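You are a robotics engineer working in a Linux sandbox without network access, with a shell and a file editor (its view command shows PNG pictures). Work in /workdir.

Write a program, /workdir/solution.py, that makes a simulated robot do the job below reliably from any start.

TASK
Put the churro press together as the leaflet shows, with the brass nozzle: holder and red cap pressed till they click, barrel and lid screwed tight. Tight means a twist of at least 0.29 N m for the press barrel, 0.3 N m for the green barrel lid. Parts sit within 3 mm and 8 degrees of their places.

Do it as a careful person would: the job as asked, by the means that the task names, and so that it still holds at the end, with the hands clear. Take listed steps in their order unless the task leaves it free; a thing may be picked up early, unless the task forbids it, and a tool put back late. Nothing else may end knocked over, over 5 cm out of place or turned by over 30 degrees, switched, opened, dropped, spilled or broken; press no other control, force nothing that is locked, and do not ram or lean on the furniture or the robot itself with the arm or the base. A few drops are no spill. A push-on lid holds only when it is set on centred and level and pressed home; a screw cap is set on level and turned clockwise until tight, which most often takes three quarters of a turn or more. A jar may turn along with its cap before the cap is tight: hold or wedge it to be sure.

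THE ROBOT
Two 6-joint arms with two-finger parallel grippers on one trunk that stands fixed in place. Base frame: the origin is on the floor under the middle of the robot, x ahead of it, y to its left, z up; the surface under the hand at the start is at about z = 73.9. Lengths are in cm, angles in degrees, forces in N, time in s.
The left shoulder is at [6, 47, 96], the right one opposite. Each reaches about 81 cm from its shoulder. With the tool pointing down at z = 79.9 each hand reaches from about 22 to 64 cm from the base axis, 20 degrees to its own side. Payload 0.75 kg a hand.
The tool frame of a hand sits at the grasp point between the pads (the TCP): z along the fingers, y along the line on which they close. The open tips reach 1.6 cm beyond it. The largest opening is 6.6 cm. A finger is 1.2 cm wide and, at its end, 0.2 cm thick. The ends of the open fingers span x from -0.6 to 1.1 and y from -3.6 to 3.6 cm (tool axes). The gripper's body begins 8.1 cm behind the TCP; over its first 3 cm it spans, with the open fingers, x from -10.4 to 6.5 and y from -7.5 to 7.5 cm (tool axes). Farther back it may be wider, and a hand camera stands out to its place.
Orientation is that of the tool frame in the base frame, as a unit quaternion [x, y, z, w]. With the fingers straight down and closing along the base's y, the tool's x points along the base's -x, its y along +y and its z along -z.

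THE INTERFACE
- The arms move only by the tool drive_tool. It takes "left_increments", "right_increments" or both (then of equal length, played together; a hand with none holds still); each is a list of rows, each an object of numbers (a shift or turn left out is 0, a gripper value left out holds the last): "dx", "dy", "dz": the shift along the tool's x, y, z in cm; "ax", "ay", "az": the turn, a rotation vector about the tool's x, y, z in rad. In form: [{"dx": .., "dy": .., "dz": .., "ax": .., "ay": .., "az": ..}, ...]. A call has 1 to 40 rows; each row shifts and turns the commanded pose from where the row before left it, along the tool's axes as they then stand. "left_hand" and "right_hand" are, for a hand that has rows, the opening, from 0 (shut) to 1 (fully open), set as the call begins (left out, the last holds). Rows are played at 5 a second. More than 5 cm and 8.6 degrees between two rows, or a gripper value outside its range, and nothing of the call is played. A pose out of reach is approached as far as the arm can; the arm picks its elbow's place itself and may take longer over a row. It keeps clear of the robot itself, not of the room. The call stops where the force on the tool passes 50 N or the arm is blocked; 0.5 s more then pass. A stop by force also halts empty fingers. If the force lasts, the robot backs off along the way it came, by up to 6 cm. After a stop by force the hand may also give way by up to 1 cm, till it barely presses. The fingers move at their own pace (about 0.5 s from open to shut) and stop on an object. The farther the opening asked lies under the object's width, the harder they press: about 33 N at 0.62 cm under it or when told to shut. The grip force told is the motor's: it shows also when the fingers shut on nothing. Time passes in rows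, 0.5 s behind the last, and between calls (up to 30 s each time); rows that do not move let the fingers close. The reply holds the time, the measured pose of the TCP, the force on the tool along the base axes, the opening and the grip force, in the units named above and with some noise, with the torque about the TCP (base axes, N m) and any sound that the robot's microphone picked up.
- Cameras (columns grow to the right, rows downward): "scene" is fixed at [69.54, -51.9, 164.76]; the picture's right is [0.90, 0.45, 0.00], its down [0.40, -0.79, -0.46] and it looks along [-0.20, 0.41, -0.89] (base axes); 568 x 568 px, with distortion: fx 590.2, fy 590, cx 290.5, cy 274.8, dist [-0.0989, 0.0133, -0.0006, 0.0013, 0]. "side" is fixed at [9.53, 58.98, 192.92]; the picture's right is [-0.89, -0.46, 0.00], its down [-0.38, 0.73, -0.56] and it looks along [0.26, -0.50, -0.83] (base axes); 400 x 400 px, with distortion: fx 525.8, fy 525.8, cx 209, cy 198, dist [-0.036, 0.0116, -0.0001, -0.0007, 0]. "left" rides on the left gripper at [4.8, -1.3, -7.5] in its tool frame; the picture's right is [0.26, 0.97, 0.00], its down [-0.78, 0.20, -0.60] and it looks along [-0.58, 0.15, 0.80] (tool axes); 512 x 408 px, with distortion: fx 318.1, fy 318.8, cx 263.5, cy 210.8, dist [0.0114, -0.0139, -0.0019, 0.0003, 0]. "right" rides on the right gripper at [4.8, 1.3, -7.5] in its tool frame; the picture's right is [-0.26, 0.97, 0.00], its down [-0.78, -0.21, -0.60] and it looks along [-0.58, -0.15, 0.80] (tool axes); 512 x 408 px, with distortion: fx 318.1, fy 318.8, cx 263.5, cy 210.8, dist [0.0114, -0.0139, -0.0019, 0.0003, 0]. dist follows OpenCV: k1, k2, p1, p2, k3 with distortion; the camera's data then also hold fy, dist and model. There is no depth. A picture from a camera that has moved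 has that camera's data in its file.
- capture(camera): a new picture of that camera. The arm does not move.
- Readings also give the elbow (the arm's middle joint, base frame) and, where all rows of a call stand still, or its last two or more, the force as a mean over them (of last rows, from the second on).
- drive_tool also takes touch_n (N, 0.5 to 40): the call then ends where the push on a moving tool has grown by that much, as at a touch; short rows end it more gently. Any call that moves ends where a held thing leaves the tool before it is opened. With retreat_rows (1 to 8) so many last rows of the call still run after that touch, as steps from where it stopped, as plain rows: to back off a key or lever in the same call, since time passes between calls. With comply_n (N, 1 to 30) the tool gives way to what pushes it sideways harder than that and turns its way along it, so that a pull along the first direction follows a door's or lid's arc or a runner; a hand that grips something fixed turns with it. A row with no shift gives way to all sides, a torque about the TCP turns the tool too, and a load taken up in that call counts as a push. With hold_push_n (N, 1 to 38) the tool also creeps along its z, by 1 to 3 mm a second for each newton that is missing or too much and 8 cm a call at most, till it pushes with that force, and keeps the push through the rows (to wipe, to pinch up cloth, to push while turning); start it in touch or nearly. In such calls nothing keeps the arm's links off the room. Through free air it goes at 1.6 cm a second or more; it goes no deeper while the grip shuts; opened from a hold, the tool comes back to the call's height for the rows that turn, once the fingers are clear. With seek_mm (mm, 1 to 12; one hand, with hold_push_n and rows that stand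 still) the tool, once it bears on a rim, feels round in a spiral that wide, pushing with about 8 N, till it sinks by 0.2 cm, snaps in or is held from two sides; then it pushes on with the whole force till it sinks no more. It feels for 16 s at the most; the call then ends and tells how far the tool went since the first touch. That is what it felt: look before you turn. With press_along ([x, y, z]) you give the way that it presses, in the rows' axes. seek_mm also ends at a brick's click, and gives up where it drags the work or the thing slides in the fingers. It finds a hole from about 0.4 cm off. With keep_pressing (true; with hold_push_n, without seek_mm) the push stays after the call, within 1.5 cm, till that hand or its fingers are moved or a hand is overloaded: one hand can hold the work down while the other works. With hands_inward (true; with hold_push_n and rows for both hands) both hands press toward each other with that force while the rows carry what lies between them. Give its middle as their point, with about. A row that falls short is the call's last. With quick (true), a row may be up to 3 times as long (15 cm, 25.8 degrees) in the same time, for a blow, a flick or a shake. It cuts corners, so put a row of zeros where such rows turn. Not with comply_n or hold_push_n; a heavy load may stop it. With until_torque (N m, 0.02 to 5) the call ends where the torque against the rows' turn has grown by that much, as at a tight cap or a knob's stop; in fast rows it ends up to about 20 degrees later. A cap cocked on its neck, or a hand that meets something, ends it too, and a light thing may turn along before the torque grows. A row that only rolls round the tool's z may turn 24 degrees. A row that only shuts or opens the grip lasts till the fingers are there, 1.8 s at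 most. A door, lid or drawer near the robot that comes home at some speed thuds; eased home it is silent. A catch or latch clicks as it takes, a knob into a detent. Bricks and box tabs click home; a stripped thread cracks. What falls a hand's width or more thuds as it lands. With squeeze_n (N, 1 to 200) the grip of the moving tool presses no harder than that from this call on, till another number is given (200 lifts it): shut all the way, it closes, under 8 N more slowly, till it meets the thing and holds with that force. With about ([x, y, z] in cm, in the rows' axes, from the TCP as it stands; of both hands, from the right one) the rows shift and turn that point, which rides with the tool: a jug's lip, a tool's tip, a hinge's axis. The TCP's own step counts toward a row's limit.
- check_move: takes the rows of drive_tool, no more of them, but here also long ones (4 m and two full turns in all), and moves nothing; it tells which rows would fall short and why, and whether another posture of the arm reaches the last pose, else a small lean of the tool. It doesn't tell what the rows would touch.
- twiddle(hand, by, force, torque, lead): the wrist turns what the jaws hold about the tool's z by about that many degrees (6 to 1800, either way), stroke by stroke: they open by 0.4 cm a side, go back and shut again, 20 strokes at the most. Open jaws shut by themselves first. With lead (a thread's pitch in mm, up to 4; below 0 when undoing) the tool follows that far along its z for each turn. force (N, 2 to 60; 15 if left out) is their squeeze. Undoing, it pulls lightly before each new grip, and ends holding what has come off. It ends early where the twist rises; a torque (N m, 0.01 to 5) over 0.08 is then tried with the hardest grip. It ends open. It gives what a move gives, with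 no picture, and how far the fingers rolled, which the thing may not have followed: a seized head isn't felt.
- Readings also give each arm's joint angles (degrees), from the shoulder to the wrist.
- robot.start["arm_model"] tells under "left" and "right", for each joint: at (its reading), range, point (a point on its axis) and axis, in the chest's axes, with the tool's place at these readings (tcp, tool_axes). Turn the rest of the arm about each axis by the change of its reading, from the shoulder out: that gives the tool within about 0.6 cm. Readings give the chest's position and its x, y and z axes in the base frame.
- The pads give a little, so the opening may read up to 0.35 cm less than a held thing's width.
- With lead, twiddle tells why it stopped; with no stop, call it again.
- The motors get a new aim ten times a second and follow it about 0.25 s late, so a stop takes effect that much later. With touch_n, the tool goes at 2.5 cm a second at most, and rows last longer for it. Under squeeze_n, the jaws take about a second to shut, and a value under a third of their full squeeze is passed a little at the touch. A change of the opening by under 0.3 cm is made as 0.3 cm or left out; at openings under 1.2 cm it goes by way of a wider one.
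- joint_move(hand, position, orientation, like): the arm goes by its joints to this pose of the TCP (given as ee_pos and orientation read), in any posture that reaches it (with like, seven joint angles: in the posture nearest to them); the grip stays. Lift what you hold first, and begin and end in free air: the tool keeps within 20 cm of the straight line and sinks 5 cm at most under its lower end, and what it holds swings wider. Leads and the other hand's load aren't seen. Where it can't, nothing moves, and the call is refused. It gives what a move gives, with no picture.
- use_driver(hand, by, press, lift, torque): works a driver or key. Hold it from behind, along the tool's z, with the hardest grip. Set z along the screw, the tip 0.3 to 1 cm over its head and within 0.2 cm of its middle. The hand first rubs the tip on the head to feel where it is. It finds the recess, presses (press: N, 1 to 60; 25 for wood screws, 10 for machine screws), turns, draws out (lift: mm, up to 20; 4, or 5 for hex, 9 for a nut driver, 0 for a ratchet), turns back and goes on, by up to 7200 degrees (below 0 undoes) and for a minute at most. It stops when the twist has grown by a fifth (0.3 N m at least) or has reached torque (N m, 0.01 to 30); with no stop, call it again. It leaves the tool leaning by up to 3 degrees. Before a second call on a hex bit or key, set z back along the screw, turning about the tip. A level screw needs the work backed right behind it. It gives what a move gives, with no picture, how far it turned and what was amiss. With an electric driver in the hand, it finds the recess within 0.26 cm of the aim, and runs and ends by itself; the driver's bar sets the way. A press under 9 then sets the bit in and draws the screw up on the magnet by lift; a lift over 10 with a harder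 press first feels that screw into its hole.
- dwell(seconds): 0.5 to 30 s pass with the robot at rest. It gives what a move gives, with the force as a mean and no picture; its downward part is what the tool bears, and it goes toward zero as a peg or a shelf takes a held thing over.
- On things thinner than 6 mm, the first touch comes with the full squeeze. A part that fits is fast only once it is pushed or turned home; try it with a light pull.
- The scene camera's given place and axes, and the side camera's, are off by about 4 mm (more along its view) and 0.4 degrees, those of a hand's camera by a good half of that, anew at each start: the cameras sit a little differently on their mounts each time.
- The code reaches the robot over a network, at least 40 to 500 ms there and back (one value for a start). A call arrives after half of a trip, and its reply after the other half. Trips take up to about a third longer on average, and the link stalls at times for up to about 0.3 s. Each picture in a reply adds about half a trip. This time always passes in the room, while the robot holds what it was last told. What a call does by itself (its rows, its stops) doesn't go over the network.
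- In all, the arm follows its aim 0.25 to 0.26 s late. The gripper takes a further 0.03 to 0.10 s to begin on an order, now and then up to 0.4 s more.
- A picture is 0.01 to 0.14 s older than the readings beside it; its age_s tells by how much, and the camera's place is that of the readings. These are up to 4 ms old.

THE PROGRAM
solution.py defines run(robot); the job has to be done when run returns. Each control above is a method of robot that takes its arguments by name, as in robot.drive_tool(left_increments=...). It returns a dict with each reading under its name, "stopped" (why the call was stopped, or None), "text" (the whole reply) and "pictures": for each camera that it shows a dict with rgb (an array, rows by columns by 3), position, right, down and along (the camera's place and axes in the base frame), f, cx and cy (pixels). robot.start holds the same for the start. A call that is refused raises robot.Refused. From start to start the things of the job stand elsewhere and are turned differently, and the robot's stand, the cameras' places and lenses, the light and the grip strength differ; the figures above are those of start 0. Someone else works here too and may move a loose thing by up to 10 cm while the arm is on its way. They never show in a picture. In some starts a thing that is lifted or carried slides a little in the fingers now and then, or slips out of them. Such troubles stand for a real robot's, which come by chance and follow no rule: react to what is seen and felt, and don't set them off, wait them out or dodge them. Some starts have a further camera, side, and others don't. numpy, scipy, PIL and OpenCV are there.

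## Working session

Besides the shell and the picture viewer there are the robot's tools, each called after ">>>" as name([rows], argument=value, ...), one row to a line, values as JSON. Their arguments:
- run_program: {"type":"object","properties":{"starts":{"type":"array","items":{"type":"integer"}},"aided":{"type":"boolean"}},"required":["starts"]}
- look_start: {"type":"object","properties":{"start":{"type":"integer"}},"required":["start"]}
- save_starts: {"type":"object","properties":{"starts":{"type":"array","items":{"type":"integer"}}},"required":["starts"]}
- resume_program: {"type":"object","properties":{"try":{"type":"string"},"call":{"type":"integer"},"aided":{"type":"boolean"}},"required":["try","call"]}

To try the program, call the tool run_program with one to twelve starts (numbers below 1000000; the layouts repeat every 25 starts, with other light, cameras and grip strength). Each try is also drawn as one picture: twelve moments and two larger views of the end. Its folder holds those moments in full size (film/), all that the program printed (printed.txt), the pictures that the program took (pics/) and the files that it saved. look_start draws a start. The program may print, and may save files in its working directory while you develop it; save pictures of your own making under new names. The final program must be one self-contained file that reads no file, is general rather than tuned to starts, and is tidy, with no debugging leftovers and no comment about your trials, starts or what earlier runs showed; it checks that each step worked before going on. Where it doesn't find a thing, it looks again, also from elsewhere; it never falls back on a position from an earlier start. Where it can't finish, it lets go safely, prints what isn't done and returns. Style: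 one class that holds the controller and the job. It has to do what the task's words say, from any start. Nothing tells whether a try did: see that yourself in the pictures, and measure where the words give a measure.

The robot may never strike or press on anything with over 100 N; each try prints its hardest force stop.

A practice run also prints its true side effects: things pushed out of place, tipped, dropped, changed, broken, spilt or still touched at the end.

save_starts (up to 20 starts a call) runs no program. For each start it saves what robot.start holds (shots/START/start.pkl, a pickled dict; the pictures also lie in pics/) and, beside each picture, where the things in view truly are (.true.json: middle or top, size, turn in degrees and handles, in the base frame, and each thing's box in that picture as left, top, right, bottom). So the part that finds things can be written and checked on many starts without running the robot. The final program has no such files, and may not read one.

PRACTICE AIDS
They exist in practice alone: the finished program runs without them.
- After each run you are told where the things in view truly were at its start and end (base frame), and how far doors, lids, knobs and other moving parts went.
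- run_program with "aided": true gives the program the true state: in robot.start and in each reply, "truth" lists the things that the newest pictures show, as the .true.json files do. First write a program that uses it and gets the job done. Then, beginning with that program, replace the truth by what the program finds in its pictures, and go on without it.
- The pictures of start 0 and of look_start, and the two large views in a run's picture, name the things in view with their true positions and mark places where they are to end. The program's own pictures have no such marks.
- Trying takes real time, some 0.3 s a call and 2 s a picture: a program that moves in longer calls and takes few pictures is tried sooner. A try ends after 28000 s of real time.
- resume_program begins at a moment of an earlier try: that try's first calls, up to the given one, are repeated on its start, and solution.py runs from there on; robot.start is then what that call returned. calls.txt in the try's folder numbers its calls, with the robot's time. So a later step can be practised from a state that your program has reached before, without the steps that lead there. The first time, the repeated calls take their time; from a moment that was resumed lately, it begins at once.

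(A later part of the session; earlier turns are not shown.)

```bash
cd /workdir; ls; ls src dev; cat src/00_head.py src/10_geom.py; wc -l src/*
```

```text
__pycache__
dev
mk.sh
pics
runs
shots
solution.py
src
start0
truth.py
dev:
ba.py
base.py
cal.py
cal0.pkl
cal18.pkl
cal7.pkl
devtail.py
e1.py
e2.py
e3.py
e4.py
e5.py
e6.py
e7.py
errfit.py
kin.py
meas.py
mont.py
off.py

src:
00_head.py
10_geom.py
20_arm.py
"""Puts the churro press together. Lengths are in cm, angles in radians, poses are 4x4 matrices."""
import itertools
from types import SimpleNamespace

import cv2
import numpy as np
from scipy.spatial.transform import Rotation

DEG = np.pi / 180
X, Y, Z = np.eye(3)
HANDS = ("left", "right")
OTHER = {"left": "right", "right": "left"}
SIDE = {"left": 1, "right": -1}

# The arm: link lengths, joint ranges, and the band of friction within which a joint doesn't follow its motor.
UPPER_ARM, FOREARM, WRIST_TO_TCP, FULL_OPENING = np.array([5.955, 0, 30]), 30.0, 19.975, 6.6
JOINT_LOW = np.array([-170, -100, 17, -165, -100, -168]) * DEG
JOINT_HIGH = np.array([170, 66, 170, 165, 121, 168]) * DEG
FRICTION_BAND = np.array([0.33, 0.55, 0.65, 0.35, 0.22, 0.35]) * DEG

# Spread of what is calibrated for each arm: joint offsets, the camera's shift and turn on its mount,
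# the shoulder's shift and lean, and the sag of three links for each N m.
ERROR_SPREAD = np.r_[[2.5 * DEG] * 6, [0.25] * 3, [0.3 * DEG] * 3, [0.06] * 3, [0.1 * DEG] * 2, [0.1 * DEG] * 3]


def unit(v):
    v = np.asarray(v, float)
    return v / np.maximum(np.linalg.norm(v, axis=-1, keepdims=True), 1e-12)


def rotation(vector):
    return cv2.Rodrigues(np.asarray(vector, float))[0]


def rotation_vector(matrix):
    return Rotation.from_matrix(matrix).as_rotvec()


def turn_onto(a, b):
    """The least rotation that takes the unit vector a to b."""
    axis = np.cross(a, b)
    return rotation(unit(axis if np.linalg.norm(axis) > 1e-9 else np.cross(a, [0.6, 0.8, 0.01])) * angle_between(a, b))


def angle_between(a, b):
    return np.arctan2(np.linalg.norm(np.cross(a, b)), np.dot(a, b))


def wrap(angle):
    return (angle + np.pi) % (2 * np.pi) - np.pi


def heading(angle):
    return np.array([np.cos(angle), np.sin(angle), 0])


def frame(position=(0, 0, 0), axes=np.eye(3)):
    pose = np.eye(4)
    pose[:3, :3], pose[:3, 3] = axes, position
    return pose


def inverse(pose):
    return frame(-pose[:3, :3].T @ pose[:3, 3], pose[:3, :3].T)


def carry(pose, points):
    return np.asarray(points, float) @ pose[:3, :3].T + pose[:3, 3]


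def shifted(pose, shift):
    return frame(pose[:3, 3] + shift, pose[:3, :3])


def tool_axes(yaw, lean=0.0, toward=None):
    """Fingers down, the camera looking toward yaw; then the fingers lean toward the given heading."""
    toward = yaw if toward is None else toward
    return rotation(np.cross(heading(toward), Z) * lean) @ rotation(Z * yaw) @ np.diag([-1.0, 1, -1])


class Setback(Exception):
    """A step didn't go as planned."""
   23 src/00_head.py
   59 src/10_geom.py
  362 src/20_arm.py
  444 total
```

```bash
cd /workdir; cat src/20_arm.py
```

```text
class ChurroPress:
    """The controller of both arms, the sight, and the job."""

    def __init__(self, robot):
        self.robot, self.state = robot, robot.start
        self.shoulder = {h: np.array(robot.start["arm_model"][h]["point"][1]) + 96 * Z for h in HANDS}
        self.error = {h: np.zeros(len(ERROR_SPREAD)) for h in HANDS}
        self.aim = {h: self.reading(h) for h in HANDS}
        self.lag = {h: np.stack([np.zeros(6), FRICTION_BAND], 1) for h in HANDS}
        self.lag_doubt = {h: np.tile(np.diag([0.5 * DEG, 0.12 * DEG]) ** 2, (6, 1, 1)) for h in HANDS}
        self.table = 74.0
        self.views, self.matches = [], []
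        self.things, self.held = {}, {h: None for h in HANDS}
        self.start_job()

    # ------------------------------------------------------------------ kinematics

    def links(self, hand, q):
        """The tool's pose, and each joint's axis and a point on it."""
        turn, point, axes, points = np.eye(3), self.shoulder[hand], [], []
        reaches = (0 * Z, UPPER_ARM, 0 * Z, FOREARM * Z, 0 * Z, WRIST_TO_TCP * Z)
        for angle, axis, reach in zip(q, (Z, Y, Y, Z, Y, Z), reaches):
            axes.append(turn @ axis)
            points.append(point)
            turn = turn @ rotation(axis * angle)
            point = point + turn @ reach
        return frame(point, turn), np.array(axes), np.array(points)

    def forward(self, hand, q):
        return self.links(hand, q)[0]

    def solve(self, hand, pose, near):
        """Joint angles for a pose, unwrapped to lie next to the given ones; an overstretched elbow is straight."""
        x, y, z = pose[:3, 3] - WRIST_TO_TCP * pose[:3, 2] - self.shoulder[hand]
        upper, crook = np.linalg.norm(UPPER_ARM), np.arctan2(UPPER_ARM[0], UPPER_ARM[2])
        bend = np.arccos(np.clip((x * x + y * y + z * z - upper ** 2 - FOREARM ** 2) / (2 * upper * FOREARM), -1, 1))
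        waist = np.arctan2(y, x)
        pitch = np.arctan2(np.hypot(x, y), z) - np.arctan2(FOREARM * np.sin(bend), upper + FOREARM * np.cos(bend))
        rest = rotation(-Y * (pitch + bend)) @ rotation(-Z * waist) @ pose[:3, :3]
        wrist = np.array([np.arctan2(rest[1, 2], rest[0, 2]), np.arccos(np.clip(rest[2, 2], -1, 1)),
                          np.arctan2(rest[2, 1], -rest[2, 0])])
        if abs(wrap(wrist[0] - near[3])) > np.pi / 2:
            wrist = wrist * [1, -1, 1] + [np.pi, 0, np.pi]
        return near + wrap(np.r_[waist, pitch - crook, bend + crook, wrist] - near)

    def joints(self, hand):
        mirror = -SIDE[hand]
        return np.array(self.state[hand + "_joint angles"])[[0, 1, 3, 4, 5, 6]] * DEG * [mirror, 1, 1, mirror, 1, mirror]

    def reading(self, hand):
        return frame(self.state[hand + "_ee_pos"], Rotation.from_quat(self.state[hand + "_orientation"]).as_matrix())

    def correction(self, hand, q, error=None):
        """The transform that takes the tool's pose as the motors tell it to its true pose."""
        error = self.error[hand] if error is None else error
        pose, axes, points = self.links(hand, q)
        masses = ((0.8, 0.3 * points[1] + 0.7 * points[2]), (0.9, (points[2] + points[4]) / 2),
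                  (1.0, points[4] + 8 * pose[:3, 2]))
        sag = np.zeros(6)
        for joint, link in ((1, 0), (2, 1), (3, 2), (4, 2)):
            lever = sum(mass * (place - points[joint]) for mass, place in masses[link:])
            sag[joint] = error[17 + link] * 0.098 * (lever[0] * axes[joint][1] - lever[1] * axes[joint][0])
        lean = rotation([error[15], error[16], 0])
        mount = frame(points[0] - lean @ points[0] + error[12:15], lean)
        return mount @ self.forward(hand, q + error[:6] + sag) @ inverse(pose)

    def tool(self, hand):
        """The tool's true pose."""
        return self.correction(hand, self.joints(hand)) @ self.reading(hand)

    def motor_angles(self, hand, pose, near):
        """The joint readings at which the tool truly has this pose."""
        q = self.solve(hand, pose, near + self.error[hand][:6]) - self.error[hand][:6]
        return self.solve(hand, inverse(self.correction(hand, q)) @ pose, q)

    @staticmethod
    def joint_margin(q):
        """How far the joints are from their limits and from a straight wrist."""
        return min(np.min(q - JOINT_LOW), np.min(JOINT_HIGH - q), q[4] - 8 * DEG)

    def posture(self, hand, pose):
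        """Joint angles for a pose, with the wrist bent the usual way."""
        q = self.solve(hand, pose, np.zeros(6))
        q = q if q[4] > 0 else wrap(q * [1, 1, 1, 1, -1, 1] + [0, 0, 0, np.pi, 0, np.pi])
        return q - self.error[hand][:6]

    def reaches(self, hand, pose, margin=0.0):
        return self.joint_margin(self.posture(hand, pose)) > margin

    # ------------------------------------------------------------------ motion

    def call(self, name, **arguments):
        reply = getattr(self.robot, name)(**arguments)
        if "left_ee_pos" in reply:
            self.state = reply
        return reply

    def drive(self, hand, aims, **options):
        """Plays one row for each commanded pose, in calls of 40 rows. Tells why it stopped, if it did."""
        for first in range(0, len(aims), 40):
            rows = []
            for aim in aims[first:first + 40]:
                step = inverse(self.aim[hand]) @ aim
                values = np.r_[step[:3, 3], rotation_vector(step[:3, :3])].round(6).tolist()
                rows.append(dict(zip(("dx", "dy", "dz", "ax", "ay", "az"), values)))
                self.aim[hand] = aim
            stopped = self.call("drive_tool", **{hand + "_increments": rows}, **options)["stopped"]
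            if stopped or "hold_push_n" in options:
                self.lose_aim(hand)
                return stopped
        return None

    def lose_aim(self, hand):
        """After a stop, or a call that steers by itself, the commanded pose is known only to lie near the tool."""
        q = self.solve(hand, self.reading(hand), self.joints(hand))
        self.aim[hand] = self.forward(hand, q + self.lag[hand][:, 0])
        self.lag_doubt[hand][:, 0, 0] += (0.7 * DEG) ** 2

    def line(self, hand, goal, speed, start=None):
        """Joint angles along a straight way to the goal, rolling the way round that the wrist allows."""
        start, near = (self.tool(hand), self.joints(hand)) if start is None else (start, self.posture(hand, start))
        lean = rotation_vector(turn_onto(start[:3, 2], goal[:3, 2]))
        roll = rotation_vector((rotation(lean) @ start[:3, :3]).T @ goal[:3, :3])[2]
        shift = goal[:3, 3] - start[:3, 3]
        for spin in (roll, roll - np.copysign(2 * np.pi, roll)):
            count = max(np.linalg.norm(shift) / (0.2 * speed), np.hypot(np.linalg.norm(lean), spin) / (7 * DEG), 1)
            path = [near]
            for s in np.linspace(0, 1, int(np.ceil(count)) + 1)[1:]:
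                axes = rotation(lean * s) @ start[:3, :3] @ rotation(Z * spin * s)
                path.append(self.motor_angles(hand, frame(start[:3, 3] + shift * s, axes), path[-1]))
            if min(self.joint_margin(q) for q in path[1:]) > min(-2.5 * DEG, self.joint_margin(near) - DEG):
                return path[1:]
        raise Setback(f"the {hand} arm can't reach {goal[:3, 3].round(1)}")

    def follow(self, hand, path, **options):
        """Follows joint angles, each motor leading its joint by as much as the friction holds it back."""
        begin = self.solve(hand, self.reading(hand), self.joints(hand))
        lead = self.solve(hand, self.aim[hand], begin) - begin
        (bias, band), way, mark, aims = self.lag[hand].T, np.zeros(6), begin, []
        for q in path:
            moved = np.abs(q - mark) > np.array([0.04, 0.04, 0.06, 0.12, 0.1, 0.25]) * DEG
            way, mark = np.where(moved, np.sign(q - mark), way), np.where(moved, q, mark)
            lead = np.where(way == 0, np.clip(lead, bias - 0.7 * band, bias + 0.7 * band), bias + way * band)
            if not aims and len(path) > 1:
                aims.append(self.forward(hand, begin + lead))
            aims.append(self.forward(hand, q + lead))
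        stopped = self.drive(hand, self.in_rows(self.aim[hand], aims), **options)
        if not stopped and "hold_push_n" not in options:
            self.learn_lag(hand, begin, way)
        return stopped

    @staticmethod
    def in_rows(start, aims):
        """The same poses, with more between them where a step would be too long for one row."""
        poses = []
        for aim in aims:
            shift, turn = aim[:3, 3] - start[:3, 3], rotation_vector(start[:3, :3].T @ aim[:3, :3])
            count = int(max(np.linalg.norm(shift) / 4.9, np.linalg.norm(turn) / (8.5 * DEG))) + 1
            poses += [frame(start[:3, 3] + shift * s, start[:3, :3] @ rotation(turn * s))
                      for s in np.arange(1, count + 1) / count]
            start = aim
        return poses

    def learn_lag(self, hand, begin, way):
        """A Kalman filter for each joint's sag and friction, fed with how far it came to rest off its motor's aim."""
        q = self.solve(hand, self.reading(hand), self.joints(hand))
        lead, lag, doubt = self.solve(hand, self.aim[hand], q) - q, self.lag[hand], self.lag_doubt[hand]
        doubt[:, 0, 0] += (0.05 * DEG) ** 2 + (0.02 * np.linalg.norm(q - begin)) ** 2
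        doubt[:, 1, 1] += (0.02 * DEG) ** 2
        for j in np.flatnonzero(way):
            row = np.array([1, way[j]])
            miss = lead[j] - row @ lag[j]
            gain = doubt[j] @ row / (row @ doubt[j] @ row + (0.06 * DEG) ** 2)
            lag[j] += gain * miss
            doubt[j] -= np.outer(gain, row @ doubt[j])
        lag[:, 1] = np.clip(lag[:, 1], 0.4 * FRICTION_BAND, 1.8 * FRICTION_BAND)

    def move(self, hand, *goals, speed=20.0, **options):
        """Goes through the poses in straight lines and eases into the last. A stop is a setback unless a touch is asked."""
        path, start = [], None
        for goal in goals:
            path += self.line(hand, goal, speed, start)
            start = goal
        if speed > 4 and len(path) > 1:
            path[-1:] = [path[-1] + (path[-2] - path[-1]) * rest for rest in (0.35, 0.08, 0)]
        stopped = self.follow(hand, path, **options)
        if stopped and "touch_n" not in options:
            raise Setback(f"the {hand} arm stopped: {stopped}")
        return stopped

    def miss(self, hand, goal, point=(0, 0, 0)):
        """Where a point in the tool's frame should be, less where it is."""
        return carry(goal, point) - carry(self.tool(hand), point)

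    def settle(self, hand, goal, within=0.07, point=(0, 0, 0), along=Z, tries=7):
        """Corrects the pose till the point is in place: closely across the given direction, loosely along it."""
        for _ in range(tries):
            miss = self.miss(hand, goal, point)
            turn = np.linalg.norm(rotation_vector(self.tool(hand)[:3, :3].T @ goal[:3, :3]))
            if np.linalg.norm(miss - 0.6 * along * (miss @ along)) < within and turn < max(0.6, 8 * within) * DEG:
                break
            self.move(hand, goal, speed=1.5)

    def grip(self, hand, opening, squeeze=200, wait=3):
        """Sets the opening, in cm, and tells the opening that is reached."""
        self.drive(hand, [self.aim[hand]] * wait, squeeze_n=squeeze,
                   **{hand + "_hand": float(np.clip(opening / FULL_OPENING, 0, 1))})
        return self.opening(hand)

    def opening(self, hand):
        return self.state[hand + "_gripper_width"]

    def park(self, hand):
        now = self.tool(hand)
        rest = frame([27, 36 * SIDE[hand], self.table + 30], tool_axes(-25 * DEG * SIDE[hand]))
        if np.linalg.norm(now[:3, 3] - rest[:3, 3]) > 3:
            self.move(hand, rest)

    # ------------------------------------------------------------------ pictures and calibration

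    def look(self, hand):
        """A picture of a hand's camera, with the arm's readings."""
        picture = self.call("capture", camera=hand)["pictures"][hand]
        axes = Rotation.from_matrix(np.c_[picture["right"], picture["down"], picture["along"]]).as_matrix()
        view = SimpleNamespace(
            hand=hand, rgb=np.asarray(picture["rgb"]), q=self.joints(hand), opening=self.opening(hand),
            read_tool=self.reading(hand), read_camera=frame(picture["position"], axes),
            lens=np.array([[picture["f"], 0, picture["cx"]], [0, picture["fy"], picture["cy"]], [0, 0, 1]]),
            distortion=np.array(picture["dist"], float))
        view.camera, view.tool = self.true_poses(view)
        return view

    def true_poses(self, view, error=None):
        error = self.error[view.hand] if error is None else error
        tool = self.correction(view.hand, view.q, error) @ view.read_tool
        mount = inverse(view.read_tool) @ view.read_camera
        return tool @ frame(mount[:3, 3] + error[6:9], rotation(error[9:12]) @ mount[:3, :3]), tool

    @staticmethod
    def project(view, points):
        """Pixels of points; those behind the camera or far to its side land outside the picture."""
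        local = (points - view.camera[:3, 3]) @ view.camera[:3, :3]
        depth = np.maximum(local[..., 2], 1e-3)
        x, y = np.clip(local[..., 0] / depth, -1.4, 1.4), np.clip(local[..., 1] / depth, -1.4, 1.4)
        k1, k2, p1, p2 = view.distortion[:4]
        r = x * x + y * y
        scale = 1 + r * (k1 + k2 * r)
        return np.stack([(x * scale + 2 * p1 * x * y + p2 * (r + 2 * x * x)) * view.lens[0, 0] + view.lens[0, 2],
                         (y * scale + 2 * p2 * x * y + p1 * (r + 2 * y * y)) * view.lens[1, 1] + view.lens[1, 2]], -1)

    @staticmethod
    def rays(view, pixels):
        """Directions of pixels in the camera's own frame."""
        flat = cv2.undistortPoints(np.asarray(pixels, float).reshape(-1, 1, 2), view.lens, view.distortion)[:, 0]
        return unit(np.c_[flat, np.ones(len(flat))])

    def add_to_calibration(self, view):
        """Matches the view's features with those of the views before it."""
        grey = cv2.cvtColor(view.rgb, cv2.COLOR_RGB2GRAY)
        lit = cv2.erode((cv2.blur(grey, (9, 9)) > 40).astype(np.uint8), np.ones((5, 5)))
        points, marks = cv2.SIFT_create(1200, contrastThreshold=0.012).detectAndCompute(grey, lit)
        if len(points) < 20:
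            return
        view.marks = np.sqrt(marks / marks.sum(1, keepdims=True)).astype(np.float32)
        view.rays = self.rays(view, np.array([p.pt for p in points]) - 0.25)
        for index, other in enumerate(self.views):
            likeness, rows = view.marks @ other.marks.T, np.arange(len(view.marks))
            best = likeness.argmax(1)
            first, mutual = likeness[rows, best], likeness.argmax(0)[best] == rows
            likeness[rows, best] = 0
            pairs = np.flatnonzero(mutual & (1 - first < 0.6 * (1 - likeness.max(1))))
            if len(pairs) < 10 or np.linalg.norm(view.camera[:3, 3] - other.camera[:3, 3]) < 2:
                continue
            a, b = view.rays[pairs], other.rays[best[pairs]]
            keep = cv2.findEssentialMat(a[:, :2] / a[:, 2:], b[:, :2] / b[:, 2:], np.eye(3), cv2.RANSAC, 0.99, 0.005)[1]
            if keep is not None and keep.sum() >= 10:
                keep = keep.ravel() > 0
                self.matches.append(np.c_[np.tile([len(self.views), index], (keep.sum(), 1)), a[keep], b[keep]])
        self.views.append(view)

    def calibrate(self):
        """Finds each arm's errors such that matched rays meet, and the table's height from where they meet."""
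        if len(self.matches) < 12:
            raise Setback("the pictures share too few features to calibrate the arms")
        matches = np.vstack(self.matches)
        one, two = matches[:, :2].T.astype(int)
        arm = np.array([HANDS.index(view.hand) for view in self.views])
        errors, size = np.array([self.error[h] for h in HANDS]), len(ERROR_SPREAD)

        def cameras(values):
            return np.array([self.true_poses(view, values[a])[0] for view, a in zip(self.views, arm)])

        def misses(poses):
            u = np.einsum("nij,nj->ni", poses[one, :3, :3], matches[:, 2:5])
            v = np.einsum("nij,nj->ni", poses[two, :3, :3], matches[:, 5:8])
            base = poses[two, :3, 3] - poses[one, :3, 3]
            a, b, across = np.cross(base, u), np.cross(v, base), np.cross(u, v)
            pixels = 318 * (a * v).sum(1) / np.sqrt((a * a).sum(1) + (b * b).sum(1))
            points = poses[one, :3, 3] - u * ((b * across).sum(1) / ((across * across).sum(1) + 1e-9))[:, None]
            return pixels, points, np.linalg.norm(across, axis=1)

        for step, scale in enumerate((20, 10, 5, 2.5, 1.2, 0.7, 0.5, 0.5, 0.5, 0.5, 0.5)):
            poses = cameras(errors)
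            pixels, points, parallax = misses(poses)
            if step in (0, 3, 6):
                slopes, rises = np.zeros((2, len(pixels), 2, size))
                for k in range(size):
                    nudged = cameras(errors + 0.01 * ERROR_SPREAD * (np.arange(size) == k))
                    for a in (0, 1):
                        changed = misses(np.where((arm == a)[:, None, None], nudged, poses))
                        slopes[:, a, k], rises[:, a, k] = 100 * (changed[0] - pixels), 100 * (changed[1] - points)[:, 2]
                slopes, rises = slopes.reshape(len(pixels), -1), rises.reshape(len(pixels), -1)
            weight = 1 / (1 + (pixels / scale) ** 2) / (2 * scale) ** 2
            normal = slopes.T @ (slopes * weight[:, None]) + np.eye(2 * size)
            gradient = slopes.T @ (weight * pixels) + (errors / ERROR_SPREAD).ravel()
            if step >= 7:
                sound = (np.abs(pixels) < 0.7) & (parallax > 0.2)
                self.table = self.lowest_level(points[sound, 2])
                level = sound & (np.abs(points[:, 2] - self.table) < 0.25)
                rise, height = rises[level] - rises[level].mean(0), points[level, 2] - points[level, 2].mean()
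                normal, gradient = normal + rise.T @ rise / 0.3 ** 2, gradient + rise.T @ height / 0.3 ** 2
            errors = errors - np.linalg.solve(normal, gradient).reshape(2, size) * ERROR_SPREAD
        if np.median(np.abs(pixels)) > 0.6:
            raise Setback("the calibration of the arms doesn't fit the pictures")
        self.error = dict(zip(HANDS, errors))
        for view in self.views:
            view.camera, view.tool = self.true_poses(view)
        pixels, points, parallax = misses(cameras(errors))
        self.cloud = points[(np.abs(pixels) < 0.7) & (parallax > 0.2)]
        self.table = self.lowest_level(self.cloud[:, 2])

    @staticmethod
    def lowest_level(heights):
        """The lowest height near the table's at which many points lie."""
        levels = np.arange(71, 77, 0.02)
        count = np.exp(-0.5 * ((heights[:, None] - levels) / 0.08) ** 2).sum(0)
        peaks = np.flatnonzero((count > 0.3 * count.max()) & (count >= np.roll(count, -1)))
        return levels[peaks[0]]

    def viewpoint(self, hand, target, distance, axes):
        """The tool's pose from which the camera has the target in the clear middle of its picture."""
        sight = unit([-0.36, 0.13 * SIDE[hand], 0.92])
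        return frame(target - axes @ (np.array([4.8, -1.3 * SIDE[hand], -7.5]) + distance * sight), axes)

    def survey(self):
        """Both hands look the table over from varied postures, which also calibrates them."""
        stations = ((52, 42, 40, 10, 5, 0), (52, 36, 36, 65, -15, 90), (55, 34, 38, -55, 20, -80),
                    (56, 22, 36, 0, 15, -10), (50, 20, 33, -90, 0, 0), (54, 8, 38, -45, 22, -40),
                    (50, 0, 37, -5, 20, -70), (46, 12, 34, 40, 8, 20), (36, 2, 33, -105, 15, -70))
        for hand in HANDS:
            self.move(hand, shifted(self.tool(hand), Z * max(102 - self.tool(hand)[2, 3], 0)))
            self.park(hand)
        for hand in HANDS:
            for x, y, distance, yaw, lean, toward in stations:
                side = SIDE[hand]
                axes = tool_axes(side * yaw * DEG, lean * DEG, side * toward * DEG)
                self.move(hand, self.viewpoint(hand, np.array([x, side * y, self.table + 2]), distance, axes))
                self.add_to_calibration(self.look(hand))
            self.park(hand)
        self.calibrate()
```

```bash
cd /workdir; cat mk.sh dev/devtail.py dev/off.py dev/mont.py dev/e7.py truth.py; ls runs/010_start0 runs/010_start0/pics; cat runs/010_start0/dev.txt
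```

```text
#!/bin/sh
cd /workdir; cat src/[0-8]*.py dev/devtail.py "$@" > solution.py; python3 -m py_compile solution.py


import pickle, os, time, traceback, sys
class Dev(ChurroPress):
    def __init__(s, robot):
        s.ncall=0; s.saved=[]; s.logf=open('dev.txt','a'); s.truth={}
        s.note_truth(robot.start)
        ChurroPress.__init__(s, robot)
    def start_job(s):
        if hasattr(ChurroPress,'start_job'): ChurroPress.start_job(s)
    def note_truth(s,r):
        for t in r.get('truth',[]) or []: s.truth[t['name']]=t
    def p(s,*a):
        np.set_printoptions(precision=2,suppress=True,linewidth=200)
        print('[%d %.0fs]'%(s.ncall,s.state['t']),*[round(float(x),2) if isinstance(x,(float,np.floating)) else x for x in a],file=s.logf,flush=True)
    def call(s,name,**k):
        r=ChurroPress.call(s,name,**k); s.ncall+=1; s.note_truth(r)
        if name!='capture':
            extra=[l for l in r['text'].split('\n') if l and not l.startswith(('t:','left_','right_','chest','left joints','right joints'))]
            if extra: s.p('   >>',name,{a:b for a,b in k.items() if 'increments' not in a},extra)
        return r
    def look(s,hand):
        v=ChurroPress.look(s,hand); v.n=s.ncall; v.truth=dict(s.truth); v.tag=getattr(s,'tag',''); s.saved.append(v); return v
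    def checkpoint(s,name=''):
        pickle.dump({k:v for k,v in s.__dict__.items() if k not in('robot','logf','saved')},open(f'ck_{s.ncall}.pkl','wb')); s.p('CHECKPOINT',name)
    def restore(s,path):
        st=s.state; s.__dict__.update(pickle.load(open(path,'rb'))); s.state=st
    def finish(s):
        V=[SimpleNamespace(**{k:x for k,x in v.__dict__.items() if k in('hand','rgb','q','opening','read_tool','read_camera','lens','distortion','camera','tool','n','truth','tag')}) for v in s.saved]
        pickle.dump((V,dict(table=s.table,error=s.error,shoulder=s.shoulder,cloud=getattr(s,'cloud',None))),open('views.pkl','wb'))
    def T(s,name):
        t=s.truth[[n for n in s.truth if name in n][0]]; return np.array(t['centre']),t['yaw']*DEG,t['tilt']
    def F(s,h): return np.array(s.state[h+'_force']),np.array(s.state[h+'_moment'])
def run(robot):
    d=Dev(robot)
    try: experiment(d)
    except Exception: traceback.print_exc(); d.p(traceback.format_exc())
    finally: d.finish()
import sys,pickle,glob,numpy as np,cv2
sys.path.insert(0,'/workdir/dev')
exec(''.join(open(f).read() for f in sorted(glob.glob('/workdir/src/[0-8]*.py'))),globals())
from mont import mont
np.set_printoptions(precision=2,suppress=True,linewidth=200)
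def offline(start=0):
    if not hasattr(ChurroPress,'start_job'): ChurroPress.start_job=lambda s:None
    return ChurroPress(SimpleNamespace(start=pickle.load(open(f'/workdir/shots/{start}/start.pkl','rb'))))
def lastrun(s,k=-1): return sorted(glob.glob(f'/workdir/runs/*_start{s}'))[k]
def loadviews(run):
    V,info=pickle.load(open(run+'/views.pkl','rb')); d=offline(); d.table=info['table']; d.error=info['error']; d.cloud=info['cloud']
    for v in V: v.camera,v.tool=d.true_poses(v)
    return d,V
def ortho(v,O,ex,ey,xr,yr,ppc=30,grid=1,gain=1.4):
    xs=np.arange(xr[0],xr[1],1/ppc);ys=np.arange(yr[1],yr[0],-1/ppc)
    uv=ChurroPress.project(v,np.array(O)+xs[None,:,None]*np.array(ex)+ys[:,None,None]*np.array(ey)).astype(np.float32)
    im=cv2.remap(v.rgb[...,::-1],uv[...,0],uv[...,1],cv2.INTER_CUBIC); im=np.clip(255*(im/255.)**(1/gain),0,255).astype(np.uint8).copy()
    if grid:
        for x in np.arange(np.ceil(xr[0]),xr[1],grid):
            for y in np.arange(np.ceil(yr[0]),yr[1],grid):
                c=(int(round((x-xr[0])*ppc)),int(round((yr[1]-y)*ppc))); cv2.circle(im,c,2 if x==0 or y==0 else 1,(0,0,255) if x%5==0 or y%5==0 else(255,255,255),-1)
    return im
import cv2,numpy as np,sys,glob,os
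def mont(files,out,cols=3,scale=1.0,crop=None):
    ims=[]
    for f in files:
        im=cv2.imread(f) if isinstance(f,str) else f
        if crop: im=im[crop[1]:crop[3],crop[0]:crop[2]]
        im=cv2.resize(im,None,fx=scale,fy=scale,interpolation=cv2.INTER_CUBIC if scale>1 else cv2.INTER_AREA)
        if isinstance(f,str): cv2.putText(im,os.path.basename(f)[:-4],(3,14),0,0.5,(0,255,255),1)
        ims.append(im)
    H=max(i.shape[0] for i in ims);W=max(i.shape[1] for i in ims)
    rows=(len(ims)+cols-1)//cols
    M=np.zeros((rows*H,cols*W,3),np.uint8)
    for k,im in enumerate(ims): M[k//cols*H:k//cols*H+im.shape[0],k%cols*W:k%cols*W+im.shape[1]]=im
    cv2.imwrite(out,M)
if __name__=='__main__':
    mont(sys.argv[4:],sys.argv[1],int(sys.argv[2]),float(sys.argv[3]))
def experiment(d):
    d.restore('/workdir/runs/009_start0/ck_72.pkl')
    for h in HANDS: d.lag[h][:]=np.stack([np.zeros(6), FRICTION_BAND], 1); d.lag_doubt[h][:,0,0]=1e-4
    t=d.table
    S=d.T('stand')[0]*[1,1,0]+t*Z
    def see(h,target,dist,axes,tag,via=True):
        G=d.viewpoint(h,np.array(target),dist,axes)
        if via: d.move(h,shifted(d.tool(h),max(0,t+22-d.tool(h)[2,3])*Z),shifted(G,max(0,t+22-G[2,3])*Z),G)
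        else: d.move(h,G)
        d.tag=tag; d.look(h)
    see('right',S+4*Z,24,tool_axes(90*DEG,45*DEG),'stand')
    see('right',S+4*Z,22,tool_axes(30*DEG,10*DEG),'stand')
    see('right',S+8*Z-X,15,tool_axes(60*DEG,-15*DEG),'stand')
    see('right',S+1*Z-4*X,22,tool_axes(0*DEG,0*DEG),'stand')
    see('right',[17,-25,t+3],25,tool_axes(150*DEG,0*DEG),'platform')
    see('right',[17,-25,t+3],25,tool_axes(110*DEG,10*DEG),'platform')
    d.move('right',shifted(d.tool('right'),8*Z)); d.park('right')
    see('left',S+4*Z,26,tool_axes(-90*DEG,45*DEG),'stand')
    see('left',S+4*Z,22,tool_axes(-50*DEG,25*DEG),'stand')
    P=d.T('pan')[0]
    see('left',P,17,tool_axes(0,-20*DEG),'pan'); see('left',P,22,tool_axes(-90*DEG,30*DEG),'pan'); see('left',P,20,tool_axes(0,25*DEG),'pan')
    d.move('left',shifted(d.tool('left'),15*Z)); d.park('left'); d.checkpoint()
    for name,h,dz,yaw,lean in(('holder','right',1.6,90,0),('lid','right',.5,0,0),('disc','right',.8,10,0),('end cap','right',.9,0,0),('press barrel','right',4,28,22),('plunger','right',4,20,22),('brass','left',2.2,-20,20),('seal','left',1.1,0,0)):
        o=OTHER[h]; s=SIDE[h]
        c=np.array(d.truth['plunger']['centre']) if name=='plunger' else d.T(name)[0]
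        G=frame(c+dz*Z,tool_axes(yaw*DEG,lean*DEG)); up=shifted(G,[-5,0,max(t+24-G[2,3],8)])
        d.move(h,up,shifted(G,-4*G[:3,2]+2*Z)); d.settle(h,shifted(G,-4*G[:3,2]+2*Z),.15); d.tag=name+' above'; d.look(h)
        d.move(h,G,speed=3); d.settle(h,G,.1); w=d.grip(h,0,3 if name=='seal' else 200,8); d.p(name,'width',w,d.state[h+'_grip_force'])
        d.move(h,shifted(G,3*Z),speed=5); d.move(h,shifted(up,4*Z),speed=12)
        C=np.array([33,0,t+(33 if dz==4 else 27)])
        H=frame(C,tool_axes(0,lean*DEG,0)); d.move(h,H,speed=12); d.tag=name+' held'; d.look(h); d.p(d.tool(h)[:3,3],d.T(name) if name!='plunger' else d.truth['plunger'])
        see(o,C-dz*Z,25 if dz==4 else 16,tool_axes(s*90*DEG,62*DEG),name+' side',False)
        d.move(h,frame(C,rotation(-s*X*60*DEG)@H[:3,:3]),speed=12); 
        see(o,C+rotation(-s*X*60*DEG)@(-Z*(2*dz+1 if dz==4 else dz)),17,tool_axes(s*90*DEG,62*DEG),name+' under',False)
        d.park(o); d.move(h,H,shifted(up,4*Z),shifted(G,3*Z),speed=12); d.move(h,shifted(G,.1*Z),speed=2); d.grip(h,6.6); d.move(h,shifted(G,-4*G[:3,2]+2*Z),up); d.park(h)
import json,glob
def truth(i):
    T={}
    for f in sorted(glob.glob(f'/workdir/shots/{i}/pics/*.true.json')):
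        for t in json.load(open(f))['things']:
            T.setdefault(t['name'],t)
    return T
runs/010_start0:
calls.txt
ck_98.pkl
dev.txt
film
film.png
pics
printed.txt
solution.py
views.pkl

runs/010_start0/pics:
099_right.json
099_right.png
102_right.json
102_right.png
104_right.json
104_right.png
106_right.json
106_right.png
109_right.json
109_right.png
111_right.json
111_right.png
116_left.json
116_left.png
118_left.json
118_left.png
120_left.json
120_left.png
123_left.json
123_left.png
125_left.json
125_left.png
134_right.json
134_right.png
147_right.json
147_right.png
150_left.json
150_left.png
153_left.json
153_left.png
163_right.json
163_right.png
[98 244s] CHECKPOINT 
[112 265s] holder width 4.7 33.2
[116 274s] [ 33.24  -0.01 100.66] (array([33.4,  0. , 99.1]), -3.0543261909900767, 1)
[133 318s]    >> drive_tool {} ['stops so far: 1, the hardest at 50 N', 'stopped in row 7 (right hand): the force on the tool passed its limit at 50 N (the readings are from after the stop); the commanded pose is now the measured one']
[133 318s] Traceback (most recent call last):
  File "solution.py", line 480, in run
    try: experiment(d)
         ~~~~~~~~~~^^^
  File "solution.py", line 510, in experiment
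    d.move(h,G,speed=3); d.settle(h,G,.1); w=d.grip(h,0,3 if name=='seal' else 200,8); d.p(name,'width',w,d.state[h+'_grip_force'])
                         ~~~~~~~~^^^^^^^^
  File "solution.py", line 286, in settle
    self.move(hand, goal, speed=1.5)
    ~~~~~~~~~^^^^^^^^^^^^^^^^^^^^^^^
  File "solution.py", line 272, in move
    raise Setback(f"the {hand} arm stopped: {stopped}")
<run_path>.Setback: the right arm stopped: stopped in row 7 (right hand): the force on the tool passed its limit at 50 N (the readings are from after the stop); the commanded pose is now the measured one
```

```bash
cd /workdir; python3 dev/mont.py pics/m1.png 3 1.0 runs/010_start0/pics/{099,102,104,106}_right.png runs/010_start0/pics/{116,118}_left.png; python3 dev/mont.py pics/m2.png 3 1.0 runs/010_start0/pics/{120,123,125}_left.png runs/010_start0/pics/{134,147}_right.png runs/010_start0/pics/{150,153}_left.png runs/010_start0/pics/163_right.png runs/010_start0/pics/109_right.png
```

```text
(no output)
```

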